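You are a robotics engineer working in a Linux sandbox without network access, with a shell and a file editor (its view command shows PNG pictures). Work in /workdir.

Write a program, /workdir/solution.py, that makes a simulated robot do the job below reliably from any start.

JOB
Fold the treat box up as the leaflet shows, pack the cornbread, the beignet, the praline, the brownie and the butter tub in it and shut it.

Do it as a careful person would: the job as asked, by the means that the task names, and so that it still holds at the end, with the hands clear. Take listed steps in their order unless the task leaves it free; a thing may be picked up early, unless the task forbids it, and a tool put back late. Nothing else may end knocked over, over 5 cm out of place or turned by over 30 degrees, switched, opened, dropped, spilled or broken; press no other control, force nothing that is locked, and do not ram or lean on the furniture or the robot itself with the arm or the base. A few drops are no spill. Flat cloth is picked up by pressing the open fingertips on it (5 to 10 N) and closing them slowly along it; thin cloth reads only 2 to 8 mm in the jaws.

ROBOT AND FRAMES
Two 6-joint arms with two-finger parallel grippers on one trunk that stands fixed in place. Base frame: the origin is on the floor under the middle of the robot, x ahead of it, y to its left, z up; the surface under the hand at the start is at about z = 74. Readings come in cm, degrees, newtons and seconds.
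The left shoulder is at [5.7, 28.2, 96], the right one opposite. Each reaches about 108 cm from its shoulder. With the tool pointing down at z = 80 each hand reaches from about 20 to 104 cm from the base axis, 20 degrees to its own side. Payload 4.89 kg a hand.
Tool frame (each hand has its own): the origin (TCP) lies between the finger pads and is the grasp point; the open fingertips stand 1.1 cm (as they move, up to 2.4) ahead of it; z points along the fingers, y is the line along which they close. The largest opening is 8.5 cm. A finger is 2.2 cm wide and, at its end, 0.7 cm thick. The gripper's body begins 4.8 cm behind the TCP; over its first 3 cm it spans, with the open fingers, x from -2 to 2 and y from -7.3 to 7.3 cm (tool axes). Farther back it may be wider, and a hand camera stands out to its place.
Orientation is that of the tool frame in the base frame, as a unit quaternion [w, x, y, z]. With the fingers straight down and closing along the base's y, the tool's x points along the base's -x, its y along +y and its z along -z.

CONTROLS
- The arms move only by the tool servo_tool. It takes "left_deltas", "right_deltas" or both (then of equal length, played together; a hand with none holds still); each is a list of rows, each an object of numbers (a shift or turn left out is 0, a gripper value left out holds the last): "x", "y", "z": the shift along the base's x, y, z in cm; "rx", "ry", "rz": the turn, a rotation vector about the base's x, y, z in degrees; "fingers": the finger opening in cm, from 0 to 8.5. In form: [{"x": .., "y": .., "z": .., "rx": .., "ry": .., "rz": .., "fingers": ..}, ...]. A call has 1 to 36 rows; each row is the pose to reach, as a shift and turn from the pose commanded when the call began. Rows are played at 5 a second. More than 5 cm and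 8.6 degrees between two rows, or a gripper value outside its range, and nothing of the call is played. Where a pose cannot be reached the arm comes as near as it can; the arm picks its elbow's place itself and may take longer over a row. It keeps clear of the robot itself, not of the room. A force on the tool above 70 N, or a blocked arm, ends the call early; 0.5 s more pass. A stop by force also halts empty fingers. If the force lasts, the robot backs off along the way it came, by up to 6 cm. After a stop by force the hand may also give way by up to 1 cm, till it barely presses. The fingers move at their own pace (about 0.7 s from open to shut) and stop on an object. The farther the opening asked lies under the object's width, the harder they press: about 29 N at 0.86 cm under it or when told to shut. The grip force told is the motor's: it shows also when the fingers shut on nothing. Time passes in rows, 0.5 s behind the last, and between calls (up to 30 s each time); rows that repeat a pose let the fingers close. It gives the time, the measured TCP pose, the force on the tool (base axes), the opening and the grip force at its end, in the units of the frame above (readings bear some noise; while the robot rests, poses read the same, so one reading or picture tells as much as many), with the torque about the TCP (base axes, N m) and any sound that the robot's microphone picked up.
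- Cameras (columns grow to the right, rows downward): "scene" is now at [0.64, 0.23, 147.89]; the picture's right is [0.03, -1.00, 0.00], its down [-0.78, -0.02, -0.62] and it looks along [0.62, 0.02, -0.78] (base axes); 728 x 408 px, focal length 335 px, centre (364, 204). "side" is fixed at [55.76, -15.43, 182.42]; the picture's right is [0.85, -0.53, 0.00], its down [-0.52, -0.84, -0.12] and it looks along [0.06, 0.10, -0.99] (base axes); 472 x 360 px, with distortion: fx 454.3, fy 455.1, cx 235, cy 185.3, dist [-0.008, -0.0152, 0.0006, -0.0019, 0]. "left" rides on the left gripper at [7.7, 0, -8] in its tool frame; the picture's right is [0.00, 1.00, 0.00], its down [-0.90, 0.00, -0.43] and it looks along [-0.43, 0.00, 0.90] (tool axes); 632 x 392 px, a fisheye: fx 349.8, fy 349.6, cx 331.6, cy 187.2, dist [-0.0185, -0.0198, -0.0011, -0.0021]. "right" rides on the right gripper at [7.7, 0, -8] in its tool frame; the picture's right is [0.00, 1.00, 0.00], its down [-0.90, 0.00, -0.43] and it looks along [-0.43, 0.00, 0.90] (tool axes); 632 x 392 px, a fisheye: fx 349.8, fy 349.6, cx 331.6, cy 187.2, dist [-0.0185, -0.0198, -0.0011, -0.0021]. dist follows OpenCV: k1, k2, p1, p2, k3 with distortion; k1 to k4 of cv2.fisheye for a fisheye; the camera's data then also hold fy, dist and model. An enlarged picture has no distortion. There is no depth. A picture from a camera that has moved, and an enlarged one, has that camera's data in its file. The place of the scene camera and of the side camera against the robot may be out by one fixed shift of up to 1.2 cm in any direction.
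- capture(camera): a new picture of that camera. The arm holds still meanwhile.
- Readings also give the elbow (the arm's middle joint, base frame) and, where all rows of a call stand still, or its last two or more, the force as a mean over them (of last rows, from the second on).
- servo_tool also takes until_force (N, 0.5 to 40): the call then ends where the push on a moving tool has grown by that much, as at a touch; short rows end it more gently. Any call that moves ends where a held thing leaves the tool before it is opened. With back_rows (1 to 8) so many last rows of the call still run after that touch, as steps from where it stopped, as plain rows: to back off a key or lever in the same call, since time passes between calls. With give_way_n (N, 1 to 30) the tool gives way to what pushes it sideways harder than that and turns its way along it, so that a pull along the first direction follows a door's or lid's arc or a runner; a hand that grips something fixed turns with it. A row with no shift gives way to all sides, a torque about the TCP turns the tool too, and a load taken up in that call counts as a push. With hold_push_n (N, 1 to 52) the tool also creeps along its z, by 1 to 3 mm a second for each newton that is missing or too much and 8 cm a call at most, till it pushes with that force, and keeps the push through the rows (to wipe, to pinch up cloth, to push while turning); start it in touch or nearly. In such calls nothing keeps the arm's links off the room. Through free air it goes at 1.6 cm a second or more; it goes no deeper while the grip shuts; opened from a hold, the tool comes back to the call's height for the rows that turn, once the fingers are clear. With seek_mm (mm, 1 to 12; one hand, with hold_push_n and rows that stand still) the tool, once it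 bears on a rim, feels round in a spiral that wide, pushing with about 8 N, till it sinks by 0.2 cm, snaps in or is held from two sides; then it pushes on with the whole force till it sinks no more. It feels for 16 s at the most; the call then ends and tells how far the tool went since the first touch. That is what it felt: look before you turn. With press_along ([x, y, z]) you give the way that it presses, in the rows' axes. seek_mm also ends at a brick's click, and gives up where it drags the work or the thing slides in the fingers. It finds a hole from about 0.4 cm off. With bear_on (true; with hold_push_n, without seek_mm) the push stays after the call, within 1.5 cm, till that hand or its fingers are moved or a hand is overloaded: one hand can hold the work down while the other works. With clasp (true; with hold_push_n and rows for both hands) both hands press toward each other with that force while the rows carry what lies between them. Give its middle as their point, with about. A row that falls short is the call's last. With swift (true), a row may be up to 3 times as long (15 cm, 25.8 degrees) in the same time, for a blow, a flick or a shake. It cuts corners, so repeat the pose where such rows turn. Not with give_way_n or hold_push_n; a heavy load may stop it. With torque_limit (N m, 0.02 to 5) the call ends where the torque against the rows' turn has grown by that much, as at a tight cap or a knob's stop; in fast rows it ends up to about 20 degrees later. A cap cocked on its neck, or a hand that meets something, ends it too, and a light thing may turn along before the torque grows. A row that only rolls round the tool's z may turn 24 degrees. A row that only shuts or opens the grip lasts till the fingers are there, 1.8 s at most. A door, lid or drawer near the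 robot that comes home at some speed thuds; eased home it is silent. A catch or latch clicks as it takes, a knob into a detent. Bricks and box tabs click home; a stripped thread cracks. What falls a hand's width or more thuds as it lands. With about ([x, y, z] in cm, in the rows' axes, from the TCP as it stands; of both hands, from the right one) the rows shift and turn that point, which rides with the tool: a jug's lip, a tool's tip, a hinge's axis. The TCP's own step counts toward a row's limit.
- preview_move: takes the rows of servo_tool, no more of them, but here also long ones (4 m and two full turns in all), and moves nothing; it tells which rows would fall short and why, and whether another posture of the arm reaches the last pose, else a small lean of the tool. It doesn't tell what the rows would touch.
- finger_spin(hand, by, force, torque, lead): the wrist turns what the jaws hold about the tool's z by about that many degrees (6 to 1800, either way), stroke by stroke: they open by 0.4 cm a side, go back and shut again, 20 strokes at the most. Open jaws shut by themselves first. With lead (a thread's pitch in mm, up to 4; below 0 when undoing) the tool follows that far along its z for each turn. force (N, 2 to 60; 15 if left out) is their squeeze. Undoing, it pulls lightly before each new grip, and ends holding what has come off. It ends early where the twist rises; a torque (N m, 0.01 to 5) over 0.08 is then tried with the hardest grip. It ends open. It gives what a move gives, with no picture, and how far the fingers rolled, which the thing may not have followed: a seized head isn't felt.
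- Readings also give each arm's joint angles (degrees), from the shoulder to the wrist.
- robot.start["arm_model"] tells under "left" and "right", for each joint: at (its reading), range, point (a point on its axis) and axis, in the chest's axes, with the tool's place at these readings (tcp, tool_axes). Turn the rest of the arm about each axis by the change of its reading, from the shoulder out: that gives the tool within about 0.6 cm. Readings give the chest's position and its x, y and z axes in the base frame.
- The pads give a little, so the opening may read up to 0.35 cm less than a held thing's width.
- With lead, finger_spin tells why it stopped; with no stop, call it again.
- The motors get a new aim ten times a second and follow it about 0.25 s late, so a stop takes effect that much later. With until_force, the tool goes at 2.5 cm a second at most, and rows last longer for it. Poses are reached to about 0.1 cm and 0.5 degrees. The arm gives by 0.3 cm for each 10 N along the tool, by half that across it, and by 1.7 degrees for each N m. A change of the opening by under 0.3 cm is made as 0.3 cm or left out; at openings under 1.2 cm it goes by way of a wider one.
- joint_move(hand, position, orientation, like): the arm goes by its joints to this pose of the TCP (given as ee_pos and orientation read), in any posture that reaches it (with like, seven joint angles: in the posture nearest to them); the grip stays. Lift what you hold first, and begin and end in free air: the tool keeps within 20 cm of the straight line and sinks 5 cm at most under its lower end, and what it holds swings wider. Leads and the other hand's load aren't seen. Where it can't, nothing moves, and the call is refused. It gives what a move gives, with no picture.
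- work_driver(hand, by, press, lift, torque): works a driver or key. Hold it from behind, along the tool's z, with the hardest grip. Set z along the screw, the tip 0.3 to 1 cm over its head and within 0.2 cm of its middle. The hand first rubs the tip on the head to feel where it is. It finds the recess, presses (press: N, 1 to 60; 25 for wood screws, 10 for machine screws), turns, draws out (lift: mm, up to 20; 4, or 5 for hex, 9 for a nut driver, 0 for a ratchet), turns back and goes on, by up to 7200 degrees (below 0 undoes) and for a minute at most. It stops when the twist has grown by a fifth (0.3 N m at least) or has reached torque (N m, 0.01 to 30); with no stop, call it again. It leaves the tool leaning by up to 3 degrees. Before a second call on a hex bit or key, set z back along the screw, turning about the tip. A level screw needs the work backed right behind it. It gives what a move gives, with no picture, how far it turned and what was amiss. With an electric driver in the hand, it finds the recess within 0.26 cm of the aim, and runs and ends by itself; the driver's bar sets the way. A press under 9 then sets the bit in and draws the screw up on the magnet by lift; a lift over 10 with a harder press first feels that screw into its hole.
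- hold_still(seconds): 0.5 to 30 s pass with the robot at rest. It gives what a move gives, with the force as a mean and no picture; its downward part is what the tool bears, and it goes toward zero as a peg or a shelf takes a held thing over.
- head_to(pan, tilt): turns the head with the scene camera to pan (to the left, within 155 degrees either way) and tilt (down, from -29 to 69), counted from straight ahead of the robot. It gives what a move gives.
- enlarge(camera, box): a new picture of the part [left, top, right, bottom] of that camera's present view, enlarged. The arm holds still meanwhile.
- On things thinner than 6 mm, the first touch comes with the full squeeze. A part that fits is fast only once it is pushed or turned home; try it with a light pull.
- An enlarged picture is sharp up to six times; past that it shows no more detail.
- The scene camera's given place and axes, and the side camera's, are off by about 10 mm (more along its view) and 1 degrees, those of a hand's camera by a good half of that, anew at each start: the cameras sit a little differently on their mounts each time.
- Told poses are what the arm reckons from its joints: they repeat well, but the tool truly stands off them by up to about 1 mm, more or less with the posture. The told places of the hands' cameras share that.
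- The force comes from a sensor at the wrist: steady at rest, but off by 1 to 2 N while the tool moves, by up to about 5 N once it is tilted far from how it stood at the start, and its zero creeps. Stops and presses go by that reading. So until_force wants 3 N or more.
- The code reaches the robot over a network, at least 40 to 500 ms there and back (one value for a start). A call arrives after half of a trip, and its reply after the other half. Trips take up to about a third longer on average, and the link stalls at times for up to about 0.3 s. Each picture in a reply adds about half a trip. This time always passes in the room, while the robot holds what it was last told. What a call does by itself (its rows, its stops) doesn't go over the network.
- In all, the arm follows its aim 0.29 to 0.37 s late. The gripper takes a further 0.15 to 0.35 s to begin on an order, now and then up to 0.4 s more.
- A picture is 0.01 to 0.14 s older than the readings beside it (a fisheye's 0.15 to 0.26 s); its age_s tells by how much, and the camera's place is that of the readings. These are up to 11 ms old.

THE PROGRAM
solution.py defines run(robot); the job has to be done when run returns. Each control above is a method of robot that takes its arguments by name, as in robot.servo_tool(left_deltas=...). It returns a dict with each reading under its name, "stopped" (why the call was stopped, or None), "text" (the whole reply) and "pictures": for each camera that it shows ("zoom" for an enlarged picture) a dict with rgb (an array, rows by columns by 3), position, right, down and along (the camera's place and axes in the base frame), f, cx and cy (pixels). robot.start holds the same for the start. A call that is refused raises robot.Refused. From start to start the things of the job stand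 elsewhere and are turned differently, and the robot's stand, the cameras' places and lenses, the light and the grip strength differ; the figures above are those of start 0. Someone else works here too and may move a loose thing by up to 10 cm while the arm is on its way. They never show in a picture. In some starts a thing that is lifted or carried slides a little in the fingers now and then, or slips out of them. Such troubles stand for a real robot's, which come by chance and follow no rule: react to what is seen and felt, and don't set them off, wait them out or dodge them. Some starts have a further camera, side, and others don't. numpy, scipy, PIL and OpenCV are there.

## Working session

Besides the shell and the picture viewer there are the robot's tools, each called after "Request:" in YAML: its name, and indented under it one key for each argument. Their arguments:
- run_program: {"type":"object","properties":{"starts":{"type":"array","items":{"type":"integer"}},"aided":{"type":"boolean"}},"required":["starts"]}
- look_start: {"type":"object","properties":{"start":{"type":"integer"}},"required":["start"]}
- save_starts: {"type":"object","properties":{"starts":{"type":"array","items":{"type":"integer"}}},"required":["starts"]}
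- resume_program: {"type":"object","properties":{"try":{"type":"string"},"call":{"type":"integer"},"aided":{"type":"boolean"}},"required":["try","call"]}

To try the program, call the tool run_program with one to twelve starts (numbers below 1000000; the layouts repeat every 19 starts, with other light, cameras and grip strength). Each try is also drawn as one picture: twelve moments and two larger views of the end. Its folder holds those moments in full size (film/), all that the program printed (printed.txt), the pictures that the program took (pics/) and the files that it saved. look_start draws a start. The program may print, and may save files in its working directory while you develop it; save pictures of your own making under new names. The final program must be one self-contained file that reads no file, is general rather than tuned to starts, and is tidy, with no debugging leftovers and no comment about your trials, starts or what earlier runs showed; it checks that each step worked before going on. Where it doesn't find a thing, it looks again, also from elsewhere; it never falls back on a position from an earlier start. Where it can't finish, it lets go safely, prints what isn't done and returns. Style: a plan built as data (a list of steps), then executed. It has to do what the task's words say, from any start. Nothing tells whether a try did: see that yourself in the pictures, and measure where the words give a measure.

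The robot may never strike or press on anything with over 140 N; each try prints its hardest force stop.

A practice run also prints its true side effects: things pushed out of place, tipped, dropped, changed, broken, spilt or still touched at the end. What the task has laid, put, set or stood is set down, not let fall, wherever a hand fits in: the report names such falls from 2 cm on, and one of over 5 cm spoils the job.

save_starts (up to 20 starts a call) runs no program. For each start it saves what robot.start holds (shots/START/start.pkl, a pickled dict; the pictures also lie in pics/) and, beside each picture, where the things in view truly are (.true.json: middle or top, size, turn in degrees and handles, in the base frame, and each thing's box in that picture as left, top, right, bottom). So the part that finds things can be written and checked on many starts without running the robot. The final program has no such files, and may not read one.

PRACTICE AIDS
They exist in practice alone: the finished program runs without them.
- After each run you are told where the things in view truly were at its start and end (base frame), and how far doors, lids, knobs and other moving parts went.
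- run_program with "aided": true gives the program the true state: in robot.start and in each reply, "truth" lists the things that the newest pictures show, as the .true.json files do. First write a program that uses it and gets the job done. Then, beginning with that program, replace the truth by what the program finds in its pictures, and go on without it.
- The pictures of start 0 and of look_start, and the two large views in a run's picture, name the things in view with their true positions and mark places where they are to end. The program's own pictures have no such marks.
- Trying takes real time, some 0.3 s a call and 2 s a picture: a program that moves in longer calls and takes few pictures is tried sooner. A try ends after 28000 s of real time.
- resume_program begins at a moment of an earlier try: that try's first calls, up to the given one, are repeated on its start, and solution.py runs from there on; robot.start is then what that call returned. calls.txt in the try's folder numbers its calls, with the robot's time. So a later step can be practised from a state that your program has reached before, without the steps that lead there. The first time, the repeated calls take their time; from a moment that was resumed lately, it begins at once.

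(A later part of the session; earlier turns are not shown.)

Request:
run_program:
  starts: [210,202,203,205,206,207,208,211]

```text
start 210: the program ran to its end; ended at 1095 s after 530 calls; force stops 0; side effects: none; picture: runs/100_start210/film.png
truly, at the start (base frame, cm): treat box middle [37.8, -20.0, 74.1], turned -152.0 degrees; cornbread middle [26.6, 19.6, 75.9], turned -82.0 degrees; treat box inside top [37.9, -20.1, 74.2], turned -152.0 degrees; beignet middle [27.7, 3.7, 76.0], turned -83.0 degrees; praline middle [35.0, 16.2, 75.7], turned -66.0 degrees; brownie middle [27.1, 11.6, 75.8], turned -92.0 degrees; butter tub middle [35.6, 8.2, 75.9], turned -86.0 degrees; box leaflet middle [52.8, 21.6, 87.3], turned -88.0 degrees; treat box left back ear middle [52.5, -23.6, 74.1], turned to 0.0 degrees (shut 90.0, open 0.0); treat box left side middle [47.8, -14.7, 74.1], turned to -0.0 degrees (shut 90.0, open 0.0); treat box back wall middle [42.6, -29.0, 74.1], turned to 0.0 degrees (shut 90.0, open 0.0); treat box left lid wing middle [56.5, -33.1, 74.1], turned to 0.0 degrees (shut 90.0, open 0.0); treat box left front ear middle [43.1, -5.7, 74.1], turned to -0.0 degrees (shut 90.0, open 0.0); treat box lid middle [47.2, -37.6, 74.1], turned to 0.0 degrees (shut 90.0, open 0.0); treat box front wall middle [33.1, -11.0, 74.1], turned to -0.0 degrees (shut 90.0, open 0.0); door lever middle [67.2, 66.1, 102.1], turned to -0.0 degrees (shut 0.0, open 40.0)
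truly, at the end (base frame, cm): treat box middle [32.4, -16.3, 74.1], turned -151.0 degrees; cornbread middle [37.7, -18.6, 75.3], turned -153.0 degrees; treat box inside top [32.5, -16.4, 74.2], turned -151.0 degrees; beignet middle [31.5, -21.8, 75.4], turned -151.0 degrees; praline middle [27.5, -17.1, 75.1], turned -62.0 degrees; brownie middle [35.9, -12.6, 75.2], turned -151.0 degrees; butter tub middle [31.8, -14.9, 75.3], turned -110.0 degrees; box leaflet middle [52.8, 21.6, 87.3], turned -88.0 degrees; treat box back wall middle [36.0, -23.0, 76.8], turned to 87.8 degrees (shut 90.0, open 0.0); treat box right back ear middle [30.9, -25.4, 76.7], turned to 89.6 degrees (shut 90.0, open 0.0); treat box left back ear middle [40.9, -20.0, 76.7], turned to 89.6 degrees (shut 90.0, open 0.0); treat box lid middle [32.7, -16.8, 79.5], turned to 92.2 degrees (shut 90.0, open 0.0); treat box right lid wing middle [25.5, -20.3, 77.4], turned to 98.4 degrees (shut 90.0, open 0.0); treat box left lid wing middle [39.5, -12.7, 77.4], turned to 98.5 degrees (shut 90.0, open 0.0); treat box right side middle [24.9, -20.4, 76.8], turned to 91.1 degrees (shut 90.0, open 0.0); treat box left side middle [39.9, -12.2, 76.8], turned to 91.0 degrees (shut 90.0, open 0.0)
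truly, parts that move: treat box left back ear turns from 90 (shut) to 0 (open) degrees: 0 at the start, -49.2 to 149.8 on the way, 89.6 at the end; treat box left side turns from 90 (shut) to 0 (open) degrees: -0 at the start, -0 to 155.1 on the way, 91 at the end; treat box back wall turns from 90 (shut) to 0 (open) degrees: 0 at the start, -1.2 to 90.4 on the way, 87.8 at the end; treat box left lid wing turns from 90 (shut) to 0 (open) degrees: 0 at the start, 0 to 168.3 on the way, 98.5 at the end; treat box left front ear turns from 90 (shut) to 0 (open) degrees: -0 at the start, -49.3 to 159.7 on the way, 89.6 at the end; treat box lid turns from 90 (shut) to 0 (open) degrees: 0 at the start, -0.2 to 92.2 on the way, 92.2 at the end; treat box front wall turns from 90 (shut) to 0 (open) degrees: -0 at the start, -0.5 to 90.5 on the way, 89.5 at the end; door lever turns from 0 (shut) to 40 (open) degrees: -0 at the start, -0 to -0 on the way, -0 at the end
find the table, the cutting board and the blank
slide the blank to where both hands reach it
fold up the far side
fold up the near side
fold in the near back ear
fold in the far back ear
fold in the near front ear
fold in the far front ear
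fold up the front wall
roll the inner wall over the ears
press the tabs home
slide the tray up to the cutting board
fold up the far wing
fold up the near wing
fold up the flap
lift the lid off the table
fold up the back wall
pack the cornbread
pack the beignet
  a move ended early (stopped in row 11 (right hand): the held thing left the tool; the commanded pose is now the measured one)
pack the praline
pack the brownie
pack the butter tub
shut the lid
take the hands clear
The box is folded, packed and shut.

start 202: the program ran to its end; ended at 1263 s after 593 calls; force stops 0; side effects: none; picture: runs/100_start202/film.png
truly, at the start (base frame, cm): treat box middle [38.8, -23.6, 74.1], turned 176.0 degrees; cornbread middle [26.3, 21.7, 75.9], turned -84.0 degrees; treat box inside top [38.8, -23.7, 74.2], turned 176.0 degrees; beignet middle [26.9, 5.7, 76.0], turned -85.0 degrees; praline middle [34.6, 18.0, 75.7], turned -68.0 degrees; brownie middle [26.6, 13.7, 75.8], turned -94.0 degrees; butter tub middle [34.9, 10.0, 75.9], turned -88.0 degrees; box leaflet middle [51.8, 21.3, 87.3], turned -92.0 degrees; treat box left front ear middle [50.7, -14.1, 74.1], turned to -0.0 degrees (shut 90.0, open 0.0); treat box left side middle [50.1, -24.3, 74.1], turned to -0.0 degrees (shut 90.0, open 0.0); treat box wall top middle [39.6, -10.5, 74.1], turned to -0.0 degrees (shut 90.0, open 0.0); treat box front wall middle [39.4, -13.4, 74.1], turned to -0.0 degrees (shut 90.0, open 0.0); treat box inner wall middle [39.8, -7.6, 74.1], turned to -0.0 degrees (shut 90.0, open 0.0); door lever middle [67.2, 66.1, 102.1], turned to -0.0 degrees (shut 0.0, open 40.0); treat box left back ear middle [49.5, -34.4, 74.1], turned to 0.0 degrees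 (shut 90.0, open 0.0); treat box right front ear middle [28.2, -12.8, 74.1], turned to -0.0 degrees (shut 90.0, open 0.0)
truly, at the end (base frame, cm): treat box middle [31.8, -13.7, 74.1], turned -151.0 degrees; cornbread middle [36.7, -15.8, 75.3], turned -153.0 degrees; treat box inside top [31.8, -13.8, 74.2], turned -151.0 degrees; beignet middle [31.0, -18.9, 75.4], turned -150.0 degrees; praline middle [26.7, -14.3, 75.1], turned -61.0 degrees; brownie middle [35.2, -9.7, 75.2], turned -150.0 degrees; butter tub middle [31.0, -12.1, 75.3], turned -107.0 degrees; box leaflet middle [51.8, 21.3, 87.3], turned -92.0 degrees; treat box back wall middle [35.5, -20.2, 76.8], turned to 87.8 degrees (shut 90.0, open 0.0); treat box right back ear middle [30.4, -22.8, 76.7], turned to 89.6 degrees (shut 90.0, open 0.0); treat box left back ear middle [40.3, -17.2, 76.7], turned to 89.6 degrees (shut 90.0, open 0.0); treat box lid middle [32.0, -14.1, 79.4], turned to 92.7 degrees (shut 90.0, open 0.0); treat box right lid wing middle [25.0, -17.7, 77.4], turned to 100.2 degrees (shut 90.0, open 0.0); treat box left lid wing middle [38.8, -9.9, 77.3], turned to 98.0 degrees (shut 90.0, open 0.0); treat box right side middle [24.3, -17.9, 76.8], turned to 91.1 degrees (shut 90.0, open 0.0); treat box left side middle [39.2, -9.5, 76.8], turned to 91.2 degrees (shut 90.0, open 0.0)
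truly, parts that move: treat box left front ear turns from 90 (shut) to 0 (open) degrees: -0 at the start, -60.7 to 150.6 on the way, 89.6 at the end; treat box left side turns from 90 (shut) to 0 (open) degrees: -0 at the start, -0 to 158 on the way, 91.2 at the end; treat box wall top turns from 90 (shut) to 0 (open) degrees: -0 at the start, -0.6 to 103.1 on the way, 88.3 at the end; treat box front wall turns from 90 (shut) to 0 (open) degrees: -0 at the start, -0.5 to 90.5 on the way, 89.5 at the end; treat box inner wall turns from 90 (shut) to 0 (open) degrees: -0 at the start, -0 to 106.8 on the way, 91 at the end; door lever turns from 0 (shut) to 40 (open) degrees: -0 at the start, -0 to -0 on the way, -0 at the end; treat box left back ear turns from 90 (shut) to 0 (open) degrees: 0 at the start, -60.6 to 154.5 on the way, 89.6 at the end; treat box right front ear turns from 90 (shut) to 0 (open) degrees: -0 at the start, -58 to 153.9 on the way, 89.6 at the end
find the table, the cutting board and the blank
slide the blank to where both hands reach it
fold up the far side
fold up the near side
fold in the near back ear
fold in the far back ear
fold in the near front ear
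fold in the far front ear
fold up the front wall
roll the inner wall over the ears
press the tabs home
slide the tray up to the cutting board
fold up the far wing
fold up the near wing
fold up the flap
lift the lid off the table
fold up the back wall
pack the cornbread
pack the beignet
pack the praline
pack the brownie
  a move ended early (stopped in row 10 (right hand): the held thing left the tool; the commanded pose is now the measured one)
pack the butter tub
shut the lid
take the hands clear
The box is folded, packed and shut.

start 203: the program ran to its end; ended at 1215 s after 529 calls; force stops 0; side effects: treat brownie broken; picture: runs/100_start203/film.png
truly, at the start (base frame, cm): treat box middle [42.9, -24.1, 74.1], turned 172.0 degrees; cornbread middle [32.0, 27.7, 75.9], turned -85.0 degrees; treat box inside top [42.9, -24.3, 74.2], turned 172.0 degrees; beignet middle [32.1, 11.7, 76.0], turned -86.0 degrees; praline middle [40.2, 23.8, 75.7], turned -69.0 degrees; brownie middle [32.0, 19.7, 75.8], turned -95.0 degrees; butter tub middle [40.3, 15.8, 75.9], turned -89.0 degrees; box leaflet middle [58.1, 16.4, 87.3], turned -90.0 degrees; treat box left front ear middle [55.5, -15.6, 74.1], turned to -0.0 degrees (shut 90.0, open 0.0); treat box left side middle [54.1, -25.7, 74.1], turned to -0.0 degrees (shut 90.0, open 0.0); treat box wall top middle [44.7, -11.2, 74.1], turned to -0.0 degrees (shut 90.0, open 0.0); door lever middle [72.2, 61.2, 102.1], turned to -0.0 degrees (shut 0.0, open 40.0); treat box front wall middle [44.3, -14.1, 74.1], turned to -0.0 degrees (shut 90.0, open 0.0); treat box inner wall middle [45.1, -8.3, 74.1], turned to -0.0 degrees (shut 90.0, open 0.0); treat box left back ear middle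 [52.7, -35.7, 74.1], turned to 0.0 degrees (shut 90.0, open 0.0); teal cutting board middle [36.0, 19.7, 74.4], turned -89.0 degrees
truly, at the end (base frame, cm): treat box middle [39.7, -15.6, 74.1], turned -170.0 degrees; cornbread middle [43.8, -19.3, 75.3], turned -173.0 degrees; treat box inside top [39.7, -15.7, 74.2], turned -170.0 degrees; beignet middle [37.2, -20.6, 75.4], turned -79.0 degrees; praline middle [35.1, -14.7, 75.1], turned -79.0 degrees; brownie middle [44.3, -13.2, 74.8], turned -170.0 degrees; butter tub middle [39.6, -13.9, 75.3], turned -119.0 degrees; treat box back wall middle [41.1, -23.1, 76.8], turned to 87.5 degrees (shut 90.0, open 0.0); treat box lid middle [39.8, -16.2, 80.0], turned to 88.0 degrees (shut 90.0, open 0.0); treat box right back ear middle [35.4, -23.8, 76.7], turned to 89.6 degrees (shut 90.0, open 0.0); treat box left back ear middle [46.6, -21.7, 76.7], turned to 89.6 degrees (shut 90.0, open 0.0); box leaflet middle [58.1, 16.4, 87.3], turned -90.0 degrees; treat box right lid wing middle [31.9, -17.1, 78.0], turned to 99.0 degrees (shut 90.0, open 0.0); treat box left lid wing middle [47.3, -14.3, 78.1], turned to 106.7 degrees (shut 90.0, open 0.0); teal cutting board middle [36.0, 19.7, 74.4], turned -89.0 degrees; treat box right side middle [31.3, -17.2, 76.8], turned to 91.1 degrees (shut 90.0, open 0.0)
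truly, parts that move: treat box left front ear turns from 90 (shut) to 0 (open) degrees: -0 at the start, -63.6 to 150.9 on the way, 89.6 at the end; treat box left side turns from 90 (shut) to 0 (open) degrees: -0 at the start, -0 to 158.9 on the way, 91.2 at the end; treat box wall top turns from 90 (shut) to 0 (open) degrees: -0 at the start, -0 to 103 on the way, 87.9 at the end; door lever turns from 0 (shut) to 40 (open) degrees: -0 at the start, -0 to -0 on the way, -0 at the end; treat box front wall turns from 90 (shut) to 0 (open) degrees: -0 at the start, -0.1 to 90.5 on the way, 89.5 at the end; treat box inner wall turns from 90 (shut) to 0 (open) degrees: -0 at the start, -0 to 107 on the way, 91.4 at the end; treat box left back ear turns from 90 (shut) to 0 (open) degrees: 0 at the start, -63.5 to 154.8 on the way, 89.6 at the end; treat box left lid wing turns from 90 (shut) to 0 (open) degrees: 0 at the start, 0 to 169.9 on the way, 106.7 at the end
find the table, the cutting board and the blank
slide the blank to where both hands reach it
fold up the far side
fold up the near side
fold in the near back ear
fold in the far back ear
fold in the near front ear
fold in the far front ear
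fold up the front wall
roll the inner wall over the ears
press the tabs home
slide the tray up to the cutting board
fold up the far wing
fold up the near wing
fold up the flap
lift the lid off the table
fold up the back wall
pack the cornbread
pack the beignet
pack the praline
pack the brownie
pack the butter tub
shut the lid
take the hands clear
The box is folded, packed and shut.

start 205: the program ran to its end; ended at 1238 s after 549 calls; force stops 0; side effects: none; picture: runs/100_start205/film.png
truly, at the start (base frame, cm): treat box middle [40.6, -24.0, 74.1], turned -153.0 degrees; cornbread middle [28.3, 22.5, 75.9], turned -86.0 degrees; treat box inside top [40.6, -24.1, 74.2], turned -153.0 degrees; beignet middle [28.3, 6.5, 76.0], turned -87.0 degrees; praline middle [36.5, 18.5, 75.7], turned -70.0 degrees; brownie middle [28.3, 14.5, 75.8], turned -96.0 degrees; butter tub middle [36.5, 10.5, 75.9], turned -90.0 degrees; box leaflet middle [51.9, 20.5, 87.3], turned -90.0 degrees; treat box left lid wing middle [59.1, -37.3, 74.1], turned to 0.0 degrees (shut 90.0, open 0.0); treat box left back ear middle [55.2, -27.8, 74.1], turned to 0.0 degrees (shut 90.0, open 0.0); teal cutting board middle [32.3, 14.5, 74.4], turned -90.0 degrees; treat box lid middle [49.7, -41.7, 74.1], turned to 0.0 degrees (shut 90.0, open 0.0); treat box lid flap middle [54.0, -50.1, 74.1], turned to 0.0 degrees (shut 90.0, open 0.0); treat box back wall middle [45.2, -33.0, 74.1], turned to -0.0 degrees (shut 90.0, open 0.0); treat box left side middle [50.6, -18.8, 74.1], turned to -0.0 degrees (shut 90.0, open 0.0); treat box right lid wing middle [40.7, -46.8, 74.1], turned to 0.0 degrees (shut 90.0, open 0.0)
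truly, at the end (base frame, cm): treat box middle [32.3, -13.3, 74.1], turned -150.0 degrees; cornbread middle [37.3, -15.6, 75.3], turned -151.0 degrees; treat box inside top [32.4, -13.4, 74.2], turned -150.0 degrees; beignet middle [31.6, -18.6, 75.4], turned -150.0 degrees; praline middle [27.5, -14.1, 75.1], turned -60.0 degrees; brownie middle [35.9, -9.3, 75.2], turned -150.0 degrees; butter tub middle [31.7, -11.6, 75.3], turned -118.0 degrees; box leaflet middle [51.9, 20.5, 87.3], turned -90.0 degrees; treat box back wall middle [36.1, -19.9, 76.8], turned to 87.8 degrees (shut 90.0, open 0.0); treat box right back ear middle [31.0, -22.4, 76.7], turned to 89.6 degrees (shut 90.0, open 0.0); treat box left back ear middle [40.8, -16.7, 76.7], turned to 89.6 degrees (shut 90.0, open 0.0); treat box lid middle [32.6, -13.8, 79.4], turned to 92.8 degrees (shut 90.0, open 0.0); treat box right lid wing middle [25.5, -17.5, 77.3], turned to 98.6 degrees (shut 90.0, open 0.0); treat box right side middle [24.9, -17.6, 76.8], turned to 91.0 degrees (shut 90.0, open 0.0); treat box left lid wing middle [39.3, -9.6, 77.3], turned to 99.6 degrees (shut 90.0, open 0.0); teal cutting board middle [32.3, 14.5, 74.4], turned -90.0 degrees
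truly, parts that move: treat box left lid wing turns from 90 (shut) to 0 (open) degrees: 0 at the start, 0 to 169.6 on the way, 99.6 at the end; treat box left back ear turns from 90 (shut) to 0 (open) degrees: 0 at the start, -60.6 to 152.7 on the way, 89.6 at the end; treat box lid turns from 90 (shut) to 0 (open) degrees: 0 at the start, -0.1 to 92.8 on the way, 92.8 at the end; treat box lid flap turns from 90 (shut) to 0 (open) degrees: 0 at the start, 0 to 105.2 on the way, 87 at the end; treat box back wall turns from 90 (shut) to 0 (open) degrees: -0 at the start, -0.5 to 90.5 on the way, 87.8 at the end; treat box left side turns from 90 (shut) to 0 (open) degrees: -0 at the start, -0 to 158 on the way, 90.9 at the end; treat box right lid wing turns from 90 (shut) to 0 (open) degrees: 0 at the start, 0 to 167.9 on the way, 98.6 at the end; treat box right back ear turns from 90 (shut) to 0 (open) degrees: 0 at the start, -55.6 to 152.1 on the way, 89.6 at the end
find the table, the cutting board and the blank
slide the blank to where both hands reach it
fold up the far side
fold up the near side
fold in the near back ear
fold in the far back ear
fold in the near front ear
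fold in the far front ear
fold up the front wall
roll the inner wall over the ears
press the tabs home
slide the tray up to the cutting board
fold up the far wing
fold up the near wing
fold up the flap
lift the lid off the table
fold up the back wall
pack the cornbread
pack the beignet
pack the praline
pack the brownie
pack the butter tub
shut the lid
take the hands clear
The box is folded, packed and shut.

start 206: the program ran to its end; ended at 1400 s after 587 calls; force stops 0; side effects: none; picture: runs/100_start206/film.png
truly, at the start (base frame, cm): treat box middle [42.3, -21.7, 74.1], turned 157.0 degrees; cornbread middle [26.1, 21.6, 75.9], turned -83.0 degrees; treat box inside top [42.2, -21.8, 74.2], turned 157.0 degrees; beignet middle [26.9, 5.6, 76.0], turned -84.0 degrees; praline middle [34.5, 18.0, 75.7], turned -67.0 degrees; brownie middle [26.5, 13.6, 75.8], turned -93.0 degrees; butter tub middle [34.9, 10.0, 75.9], turned -87.0 degrees; treat box left front ear middle [56.6, -16.7, 74.1], turned to -0.0 degrees (shut 90.0, open 0.0); treat box wall top middle [47.4, -9.6, 74.1], turned to -0.0 degrees (shut 90.0, open 0.0); treat box inner wall middle [48.5, -6.9, 74.1], turned to -0.0 degrees (shut 90.0, open 0.0); treat box front wall middle [46.2, -12.3, 74.1], turned to -0.0 degrees (shut 90.0, open 0.0); box leaflet middle [51.9, 20.5, 87.3], turned -90.0 degrees; treat box left side middle [52.7, -26.1, 74.1], turned to -0.0 degrees (shut 90.0, open 0.0); treat box right front ear middle [35.8, -7.9, 74.1], turned to -0.0 degrees (shut 90.0, open 0.0); treat box right side middle [31.8, -17.3, 74.1], turned to -0.0 degrees (shut 90.0, open 0.0); treat box left back ear middle [48.7, -35.4, 74.1], turned to 0.0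 degrees (shut 90.0, open 0.0)
truly, at the end (base frame, cm): treat box middle [32.1, -13.7, 74.1], turned -151.0 degrees; cornbread middle [37.0, -16.2, 75.3], turned -151.0 degrees; treat box inside top [32.1, -13.9, 74.2], turned -151.0 degrees; beignet middle [31.2, -19.2, 75.4], turned -61.0 degrees; praline middle [27.2, -14.2, 75.1], turned -61.0 degrees; brownie middle [35.6, -9.8, 75.2], turned -151.0 degrees; butter tub middle [31.4, -12.2, 75.3], turned -111.0 degrees; box leaflet middle [51.9, 20.5, 87.3], turned -90.0 degrees; treat box back wall middle [35.7, -20.4, 76.8], turned to 87.8 degrees (shut 90.0, open 0.0); treat box right back ear middle [30.5, -22.9, 76.8], turned to 89.5 degrees (shut 90.0, open 0.0); treat box left back ear middle [40.5, -17.4, 76.7], turned to 89.6 degrees (shut 90.0, open 0.0); treat box lid middle [32.3, -14.2, 79.5], turned to 92.3 degrees (shut 90.0, open 0.0); treat box right lid wing middle [25.2, -17.8, 77.4], turned to 97.7 degrees (shut 90.0, open 0.0); treat box left lid wing middle [39.1, -10.1, 77.4], turned to 99.2 degrees (shut 90.0, open 0.0); treat box right side middle [24.5, -17.9, 76.8], turned to 89.8 degrees (shut 90.0, open 0.0); treat box left side middle [39.6, -9.6, 76.8], turned to 91.2 degrees (shut 90.0, open 0.0)
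truly, parts that move: treat box left front ear turns from 90 (shut) to 0 (open) degrees: -0 at the start, -65.8 to 149.8 on the way, 89.6 at the end; treat box wall top turns from 90 (shut) to 0 (open) degrees: -0 at the start, -0 to 102.7 on the way, 88.3 at the end; treat box inner wall turns from 90 (shut) to 0 (open) degrees: -0 at the start, -0 to 105.9 on the way, 90.9 at the end; treat box front wall turns from 90 (shut) to 0 (open) degrees: -0 at the start, -0.1 to 90.5 on the way, 89.5 at the end; treat box left side turns from 90 (shut) to 0 (open) degrees: -0 at the start, -0 to 159.4 on the way, 91.2 at the end; treat box right front ear turns from 90 (shut) to 0 (open) degrees: -0 at the start, -52.5 to 154.6 on the way, 89.6 at the end; treat box right side turns from 90 (shut) to 0 (open) degrees: -0 at the start, -0 to 155.8 on the way, 89.8 at the end; treat box left back ear turns from 90 (shut) to 0 (open) degrees: 0 at the start, -65.8 to 150.6 on the way, 89.6 at the end
find the table, the cutting board and the blank
slide the blank to where both hands reach it
fold up the far side
fold up the near side
fold in the near back ear
fold in the far back ear
fold in the near front ear
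fold in the far front ear
fold up the front wall
roll the inner wall over the ears
press the tabs home
slide the tray up to the cutting board
fold up the far wing
fold up the near wing
fold up the flap
lift the lid off the table
fold up the back wall
pack the cornbread
pack the beignet
pack the praline
pack the brownie
pack the butter tub
shut the lid
take the hands clear
The box is folded, packed and shut.

start 207: the program ran to its end; ended at 1249 s after 587 calls; force stops 0; side effects: none; picture: runs/100_start207/film.png
truly, at the start (base frame, cm): treat box middle [41.5, -21.8, 74.1], turned 175.0 degrees; cornbread middle [32.2, 30.6, 75.9], turned -85.0 degrees; treat box inside top [41.5, -21.9, 74.2], turned 175.0 degrees; beignet middle [32.4, 14.6, 76.0], turned -86.0 degrees; praline middle [40.5, 26.8, 75.7], turned -69.0 degrees; brownie middle [32.3, 22.6, 75.8], turned -95.0 degrees; butter tub middle [40.6, 18.8, 75.9], turned -89.0 degrees; box leaflet middle [57.0, 24.0, 87.3], turned -91.0 degrees; treat box left front ear middle [53.7, -12.8, 74.1], turned to -0.0 degrees (shut 90.0, open 0.0); door lever middle [72.2, 71.1, 102.1], turned to -0.0 degrees (shut 0.0, open 40.0); treat box inner wall middle [43.0, -5.9, 74.1], turned to -0.0 degrees (shut 90.0, open 0.0); treat box wall top middle [42.8, -8.8, 74.1], turned to -0.0 degrees (shut 90.0, open 0.0); treat box front wall middle [42.5, -11.7, 74.1], turned to -0.0 degrees (shut 90.0, open 0.0); treat box left side middle [52.8, -22.9, 74.1], turned to -0.0 degrees (shut 90.0, open 0.0); teal cutting board middle [36.3, 22.7, 74.4], turned -89.0 degrees; treat box right front ear middle [31.2, -10.6, 74.1], turned to -0.0 degrees (shut 90.0, open 0.0)
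truly, at the end (base frame, cm): treat box middle [44.3, -6.6, 74.1], turned 180.0 degrees; cornbread middle [47.5, -10.9, 75.3], turned -91.0 degrees; treat box inside top [44.3, -6.7, 74.2], turned 180.0 degrees; beignet middle [41.1, -10.8, 75.4], turned -89.0 degrees; praline middle [39.6, -4.8, 75.1], turned -90.0 degrees; brownie middle [49.2, -4.8, 75.2], turned -90.0 degrees; butter tub middle [44.6, -4.8, 75.3], turned -115.0 degrees; box leaflet middle [57.0, 24.0, 87.3], turned -91.0 degrees; teal cutting board middle [36.3, 22.7, 74.4], turned -89.0 degrees; treat box back wall middle [44.3, -14.1, 76.8], turned to 87.8 degrees (shut 90.0, open 0.0); treat box right back ear middle [38.5, -13.7, 76.8], turned to 89.5 degrees (shut 90.0, open 0.0); treat box left back ear middle [49.9, -13.8, 76.7], turned to 89.6 degrees (shut 90.0, open 0.0); treat box lid middle [44.3, -7.1, 79.4], turned to 92.6 degrees (shut 90.0, open 0.0); treat box right lid wing middle [36.3, -6.7, 77.3], turned to 96.7 degrees (shut 90.0, open 0.0); treat box right side middle [35.7, -6.5, 76.8], turned to 89.8 degrees (shut 90.0, open 0.0); treat box left lid wing middle [52.3, -6.8, 77.4], turned to 98.4 degrees (shut 90.0, open 0.0)
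truly, parts that move: treat box left front ear turns from 90 (shut) to 0 (open) degrees: -0 at the start, -70.7 to 150.5 on the way, 89.6 at the end; door lever turns from 0 (shut) to 40 (open) degrees: -0 at the start, -0 to -0 on the way, -0 at the end; treat box inner wall turns from 90 (shut) to 0 (open) degrees: -0 at the start, -0 to 106 on the way, 91.2 at the end; treat box wall top turns from 90 (shut) to 0 (open) degrees: -0 at the start, -0 to 102.6 on the way, 88 at the end; treat box front wall turns from 90 (shut) to 0 (open) degrees: -0 at the start, -0.1 to 90.5 on the way, 89.5 at the end; treat box left side turns from 90 (shut) to 0 (open) degrees: -0 at the start, -0 to 160.9 on the way, 91.3 at the end; treat box right front ear turns from 90 (shut) to 0 (open) degrees: -0 at the start, -56.5 to 155.4 on the way, 89.6 at the end; treat box left lid wing turns from 90 (shut) to 0 (open) degrees: 0 at the start, 0 to 167.5 on the way, 98.4 at the end
find the table, the cutting board and the blank
slide the blank to where both hands reach it
fold up the far side
  the card's edge slips off the fingers
fold up the near side
fold in the near back ear
fold in the far back ear
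fold in the near front ear
fold in the far front ear
fold up the front wall
roll the inner wall over the ears
press the tabs home
slide the tray up to the cutting board
fold up the far wing
fold up the near wing
fold up the flap
lift the lid off the table
fold up the back wall
pack the cornbread
pack the beignet
pack the praline
pack the brownie
pack the butter tub
shut the lid
take the hands clear
The box is folded, packed and shut.

start 208: the program ran to its end; ended at 1193 s after 584 calls; force stops 0; side effects: none; picture: runs/100_start208/film.png
truly, at the start (base frame, cm): treat box middle [40.1, -22.9, 74.1], turned 154.0 degrees; cornbread middle [26.8, 20.2, 75.9], turned -84.0 degrees; treat box inside top [40.0, -23.1, 74.2], turned 154.0 degrees; beignet middle [27.3, 4.3, 76.0], turned -85.0 degrees; praline middle [35.1, 16.5, 75.7], turned -68.0 degrees; brownie middle [27.1, 12.2, 75.8], turned -94.0 degrees; butter tub middle [35.4, 8.5, 75.9], turned -88.0 degrees; box leaflet middle [52.9, 21.3, 87.3], turned -91.0 degrees; treat box left side middle [50.2, -27.9, 74.1], turned to -0.0 degrees (shut 90.0, open 0.0); treat box left front ear middle [54.6, -18.7, 74.1], turned to -0.0 degrees (shut 90.0, open 0.0); treat box left back ear middle [45.8, -36.9, 74.1], turned to 0.0 degrees (shut 90.0, open 0.0); teal cutting board middle [31.1, 12.4, 74.4], turned -88.0 degrees; treat box left lid wing middle [40.5, -45.7, 74.1], turned to 0.0 degrees (shut 90.0, open 0.0); treat box front wall middle [44.5, -13.8, 74.1], turned to -0.0 degrees (shut 90.0, open 0.0); treat box back wall middle [35.6, -32.1, 74.1], turned to -0.0 degrees (shut 90.0, open 0.0); treat box wall top middle [45.8, -11.1, 74.1], turned to -0.0 degrees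 (shut 90.0, open 0.0)
truly, at the end (base frame, cm): treat box middle [32.3, -14.9, 74.1], turned -151.0 degrees; cornbread middle [37.4, -17.1, 75.3], turned -154.0 degrees; treat box inside top [32.4, -15.0, 74.2], turned -151.0 degrees; beignet middle [31.6, -20.1, 75.4], turned -152.0 degrees; praline middle [27.1, -15.4, 75.1], turned -62.0 degrees; brownie middle [35.8, -11.0, 75.2], turned -151.0 degrees; butter tub middle [31.6, -13.3, 75.3], turned -106.0 degrees; box leaflet middle [52.9, 21.3, 87.3], turned -91.0 degrees; treat box back wall middle [36.0, -21.6, 76.8], turned to 87.8 degrees (shut 90.0, open 0.0); treat box right back ear middle [30.8, -24.0, 76.7], turned to 89.6 degrees (shut 90.0, open 0.0); treat box left back ear middle [40.8, -18.5, 76.8], turned to 89.5 degrees (shut 90.0, open 0.0); treat box lid middle [32.6, -15.4, 79.5], turned to 92.3 degrees (shut 90.0, open 0.0); treat box right lid wing middle [25.5, -18.9, 77.4], turned to 98.7 degrees (shut 90.0, open 0.0); treat box left lid wing middle [39.4, -11.3, 77.4], turned to 98.6 degrees (shut 90.0, open 0.0); treat box right side middle [24.8, -19.0, 76.8], turned to 91.1 degrees (shut 90.0, open 0.0); treat box left side middle [39.9, -10.8, 76.8], turned to 89.9 degrees (shut 90.0, open 0.0)
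truly, parts that move: treat box left side turns from 90 (shut) to 0 (open) degrees: -0 at the start, -0 to 159 on the way, 89.9 at the end; treat box left front ear turns from 90 (shut) to 0 (open) degrees: -0 at the start, -64.2 to 153.4 on the way, 89.6 at the end; treat box left back ear turns from 90 (shut) to 0 (open) degrees: 0 at the start, -64.2 to 155.3 on the way, 89.5 at the end; treat box left lid wing turns from 90 (shut) to 0 (open) degrees: 0 at the start, 0 to 168.5 on the way, 98.6 at the end; treat box front wall turns from 90 (shut) to 0 (open) degrees: -0 at the start, -0.5 to 90.5 on the way, 89.5 at the end; treat box back wall turns from 90 (shut) to 0 (open) degrees: -0 at the start, -0.6 to 90.5 on the way, 87.8 at the end; treat box wall top turns from 90 (shut) to 0 (open) degrees: -0 at the start, -0.4 to 102.6 on the way, 87.3 at the end; treat box lid turns from 90 (shut) to 0 (open) degrees: 0 at the start, -0.1 to 92.3 on the way, 92.3 at the end
find the table, the cutting board and the blank
slide the blank to where both hands reach it
fold up the far side
fold up the near side
fold in the near back ear
fold in the far back ear
fold in the near front ear
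fold in the far front ear
fold up the front wall
roll the inner wall over the ears
press the tabs home
slide the tray up to the cutting board
fold up the far wing
fold up the near wing
fold up the flap
lift the lid off the table
fold up the back wall
pack the cornbread
pack the beignet
  a move ended early (stopped in row 9 (left hand): the held thing left the tool; the commanded pose is now the measured one)
  a move fell short
pack the praline
pack the brownie
pack the butter tub
shut the lid
take the hands clear
The box is folded, packed and shut.

start 211: the program ran to its end; ended at 1210 s after 580 calls; force stops 0; side effects: none; picture: runs/100_start211/film.png
truly, at the start (base frame, cm): treat box middle [31.5, -30.3, 74.1], turned -177.0 degrees; cornbread middle [26.6, 13.5, 75.9], turned -84.0 degrees; treat box inside top [31.5, -30.4, 74.2], turned -177.0 degrees; beignet middle [27.1, -2.5, 76.0], turned -85.0 degrees; praline middle [34.9, 9.7, 75.7], turned -68.0 degrees; brownie middle [26.9, 5.5, 75.8], turned -94.0 degrees; butter tub middle [35.2, 1.7, 75.9], turned -88.0 degrees; box leaflet middle [51.9, 10.5, 87.3], turned -90.0 degrees; teal cutting board middle [30.9, 5.6, 74.4], turned -88.0 degrees; treat box inner wall middle [30.5, -14.3, 74.1], turned to -0.0 degrees (shut 90.0, open 0.0); treat box left lid wing middle [43.0, -50.0, 74.1], turned to 0.0 degrees (shut 90.0, open 0.0); treat box left back ear middle [43.3, -39.7, 74.1], turned to 0.0 degrees (shut 90.0, open 0.0); treat box left front ear middle [42.1, -19.5, 74.1], turned to -0.0 degrees (shut 90.0, open 0.0); treat box wall top middle [30.7, -17.2, 74.1], turned to -0.0 degrees (shut 90.0, open 0.0); treat box left side middle [42.8, -29.6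, 74.1], turned to -0.0 degrees (shut 90.0, open 0.0); treat box front wall middle [30.9, -20.1, 74.1], turned to -0.0 degrees (shut 90.0, open 0.0)
truly, at the end (base frame, cm): treat box middle [31.9, -22.8, 74.1], turned -150.0 degrees; cornbread middle [36.9, -24.8, 75.3], turned -150.0 degrees; treat box inside top [32.0, -22.9, 74.2], turned -150.0 degrees; beignet middle [31.3, -28.0, 75.4], turned -60.0 degrees; praline middle [27.0, -23.4, 75.1], turned -68.0 degrees; brownie middle [34.8, -18.9, 75.2], turned -149.0 degrees; butter tub middle [30.9, -21.4, 75.3], turned -117.0 degrees; treat box lid middle [32.2, -23.3, 79.4], turned to 92.6 degrees (shut 90.0, open 0.0); treat box back wall middle [35.7, -29.3, 76.8], turned to 87.8 degrees (shut 90.0, open 0.0); treat box left back ear middle [40.5, -26.2, 76.8], turned to 89.5 degrees (shut 90.0, open 0.0); treat box right back ear middle [30.6, -31.9, 76.7], turned to 89.5 degrees (shut 90.0, open 0.0); treat box left lid wing middle [38.9, -19.0, 77.4], turned to 97.8 degrees (shut 90.0, open 0.0); treat box left side middle [39.4, -18.5, 76.8], turned to 90.0 degrees (shut 90.0, open 0.0); treat box right lid wing middle [25.2, -27.0, 77.4], turned to 98.5 degrees (shut 90.0, open 0.0); box leaflet middle [51.9, 10.5, 87.3], turned -90.0 degrees; treat box wall top middle [28.3, -16.5, 79.5], turned to 88.1 degrees (shut 90.0, open 0.0)
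truly, parts that move: treat box inner wall turns from 90 (shut) to 0 (open) degrees: -0 at the start, -0 to 105.5 on the way, 91.1 at the end; treat box left lid wing turns from 90 (shut) to 0 (open) degrees: 0 at the start, 0 to 166.9 on the way, 97.8 at the end; treat box left back ear turns from 90 (shut) to 0 (open) degrees: 0 at the start, -59.1 to 152.6 on the way, 89.5 at the end; treat box left front ear turns from 90 (shut) to 0 (open) degrees: -0 at the start, -59.2 to 149.4 on the way, 89.6 at the end; treat box wall top turns from 90 (shut) to 0 (open) degrees: -0 at the start, -0 to 102.5 on the way, 88.1 at the end; treat box left side turns from 90 (shut) to 0 (open) degrees: -0 at the start, -0 to 157.6 on the way, 90 at the end; treat box front wall turns from 90 (shut) to 0 (open) degrees: -0 at the start, -0.1 to 90.5 on the way, 89.5 at the end; treat box lid turns from 90 (shut) to 0 (open) degrees: 0 at the start, -0.1 to 92.6 on the way, 92.6 at the end
find the table, the cutting board and the blank
slide the blank to where both hands reach it
fold up the far side
fold up the near side
fold in the near back ear
fold in the far back ear
fold in the near front ear
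fold in the far front ear
fold up the front wall
roll the inner wall over the ears
press the tabs home
slide the tray up to the cutting board
fold up the far wing
fold up the near wing
fold up the flap
lift the lid off the table
fold up the back wall
pack the cornbread
pack the beignet
pack the praline
pack the brownie
pack the butter tub
shut the lid
take the hands clear
The box is folded, packed and shut.
```

View /workdir/runs/100_start203/film.png

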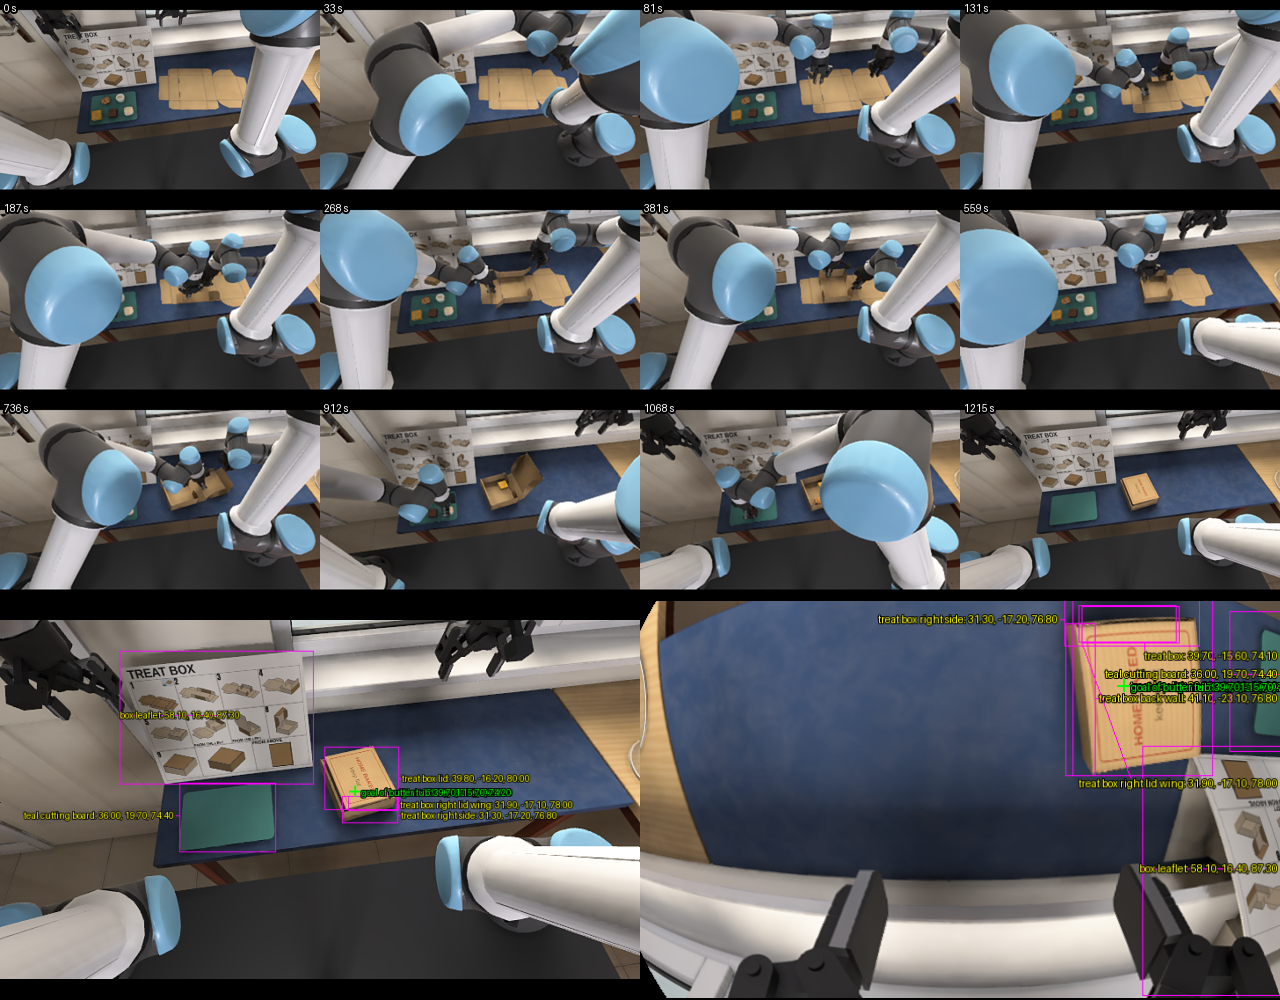

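```bash
cd /workdir; ls runs/100_start203 runs/100_start203/film; ls runs/100_start203/pics/*.png | tail -14; tail -62 runs/100_start203/calls.txt | tr '\n' ';'; grep -n "FOODS = " -B4 -A10 src/a_model.py; sed -n 108,135p src/a_model.py
```

```text
runs/100_start203:
calls.txt
film
film.png
pics
printed.txt
solution.py

runs/100_start203/film:
00_0s.png
01_33s.png
02_81s.png
03_131s.png
04_187s.png
05_268s.png
06_381s.png
07_559s.png
08_736s.png
09_912s.png
10_1068s.png
11_1215s.png
runs/100_start203/pics/401_right.png
runs/100_start203/pics/424_left.png
runs/100_start203/pics/427_left.png
runs/100_start203/pics/471_left.png
runs/100_start203/pics/474_right.png
runs/100_start203/pics/510_left.png
runs/100_start203/pics/513_right.png
runs/100_start203/pics/536_left.png
runs/100_start203/pics/539_left.png
runs/100_start203/pics/558_left.png
runs/100_start203/pics/563_left.png
runs/100_start203/pics/564_right.png
runs/100_start203/pics/583_left.png
runs/100_start203/pics/584_right.png
468 1076.2 s hold_still;469 1077.6 s hold_still;470 1079.8 s servo_tool;471 1081.1 s hold_still;472 1082.4 s hold_still;473 1084.0 s servo_tool;474 1087.4 s servo_tool;475 1089.2 s servo_tool;476 1092.4 s servo_tool;477 1094.3 s servo_tool;478 1096.2 s servo_tool;479 1103.1 s servo_tool;480 1104.5 s hold_still;481 1104.8 s capture;482 1109.3 s servo_tool;483 1111.4 s servo_tool;484 1111.8 s capture;485 1113.4 s servo_tool;486 1116.3 s servo_tool;487 1118.1 s servo_tool;488 1120.2 s servo_tool;489 1121.6 s hold_still;490 1122.9 s hold_still;491 1125.1 s servo_tool;492 1126.5 s hold_still;493 1127.8 s hold_still;494 1129.4 s servo_tool;495 1132.1 s servo_tool;496 1133.9 s servo_tool;497 1137.0 s servo_tool;498 1139.1 s servo_tool;499 1141.1 s servo_tool;500 1145.5 s servo_tool;501 1147.0 s hold_still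;502 1147.3 s capture;503 1153.5 s servo_tool;504 1157.0 s servo_tool;505 1159.0 s servo_tool;506 1160.8 s servo_tool;507 1161.2 s capture;508 1161.8 s capture;509 1166.9 s servo_tool;510 1169.2 s servo_tool;511 1171.0 s servo_tool;512 1172.7 s servo_tool;513 1174.7 s servo_tool;514 1176.2 s servo_tool;515 1177.8 s servo_tool;516 1179.6 s servo_tool;517 1181.5 s servo_tool;518 1183.6 s servo_tool;519 1186.7 s servo_tool;520 1190.2 s servo_tool;521 1195.1 s hold_still;522 1196.9 s servo_tool;523 1198.6 s servo_tool;524 1205.2 s servo_tool;525 1206.5 s hold_still;526 1206.9 s capture;527 1207.4 s capture;528 1213.2 s servo_tool;529 1214.5 s hold_still;178-# The widths are those at the bottom, the middle and the top. The look is warmth, greenness, lightness and mottle.
179-# The grip is the first opening to try, and the one below which a faint squeeze has to do.
180-# The slot is x and y in the box and the heading along which the fingers close there.
181-Food = namedtuple("Food", "width height squareness widths look grip slot")
182:FOODS = {
183-    "cornbread": Food(4.6, 2.3, 30, (4.6, 4.6, 4.6), (1.61, 0.30, 0.47, 0.07), (4.47, 4.41), (3.2, -4.2, 0)),
184-    "beignet": Food(4.7, 2.4, 3.6, (3.9, 4.8, 3.7), (0.75, 0.08, 1.0, 0.06), (4.54, 4.24), (-3.2, -4.2, 0)),
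185-    "praline": Food(4.3, 1.8, 2.9, (3.5, 4.4, 3.0), (1.35, 0.12, 0.38, 0.15), (4.32, 3.94), (-4.75, 1.85, 90)),
186-    "brownie": Food(4.2, 2.1, 30, (4.15, 4.2, 4.15), (1.06, -0.04, -0.15, 0.1), (3.95, 3.89), (4.75, 1.85, 90)),
187-    "butter tub": Food(4.5, 2.3, 2, (3.85, 4.2, 4.6), (0.63, 0.06, 1.0, 0.18), (4.36, 4.22), (0, 1.85, 90)),
188-}
189-
190-
191-def food_faces(food):
192-    """Level slices through a food."""
    return half + [(-x, y) for x, y in reversed(half)]


def box_panels():
    """The panels of the flat blank, each with a point of its crease and the way it lies from there."""
    panels = {
        "base": Panel(None, (0, 0), (1, 0), both_halves([(8.6, -7.46), (8.6, 7.46)])),
        "front wall": Panel("base", (0, 7.46), (0, 1), both_halves([(8.65, 7.46), (8.65, 12.87)])),
        "wall top": Panel("front wall", (0, 12.87), (0, 1), both_halves([(8.4, 12.87), (8.4, 13.35)])),
        "inner wall": Panel("wall top", (0, 13.35), (0, 1), both_halves([(8.37, 13.35), (8.08, 18.57)])),
        "back wall": Panel("base", (0, -7.46), (0, -1), both_halves([(8.6, -12.87), (8.6, -7.46)])),
        "lid": Panel("back wall", (0, -12.87), (0, -1), both_halves([(8.28, -27.07), (8.28, -12.87)])),
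        "flap": Panel("lid", (0, -27.07), (0, -1), both_halves([(6.65, -31.67), (7.78, -27.07)])),
    }
    side = [(8.6, -7.23), (14.03, -7.23), (14.03, 7.23), (8.6, 7.23)]
    ear = [(8.85, 7.23), (13.87, 7.23), (13.87, 11.26), (12.88, 13.2), (8.85, 13.2)]
    wing = [(8.28, -13.3), (9.25, -13.46), (10.23, -14.1), (11.15, -15.14), (12.07, -16.55), (13.08, -18.4),
            (13.08, -24.65), (8.28, -26.5)]
    tab = [(3.1, 18.57), (6.39, 18.57), (6.39, 18.77), (3.1, 18.77)]
    for name, sx in (("far", 1), ("near", -1)):
        panels[f"{name} tab"] = Panel("inner wall", (0, 18.57), (0, 1), [(x * sx, y) for x, y in tab])
        panels[f"{name} side"] = Panel("base", (8.6 * sx, 0), (sx, 0), [(x * sx, y) for x, y in side])
        panels[f"{name} wing"] = Panel("lid", (8.28 * sx, -21.5), (sx, 0), [(x * sx, y) for x, y in wing])
        for end, sy in (("front", 1), ("back", -1)):
            panels[f"{name} {end} ear"] = Panel(f"{name} side", (8.6 * sx, 7.23 * sy), (0, sy),
                                                [(x * sx, y * sy) for x, y in ear])
    return panels
```

```bash
cd /workdir/runs/100_start203/pics; python3 -c "
from PIL import Image
ims=[Image.open(f'{n}.png').convert('RGB') for n in ('536_left','558_left','563_left','583_left')]
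o=Image.new('RGB',(1264,784))
for i,m in enumerate(ims): o.paste(m,(632*(i%2),392*(i//2)))
o.save('/tmp/a.png')"
```

```text
(no output)
```

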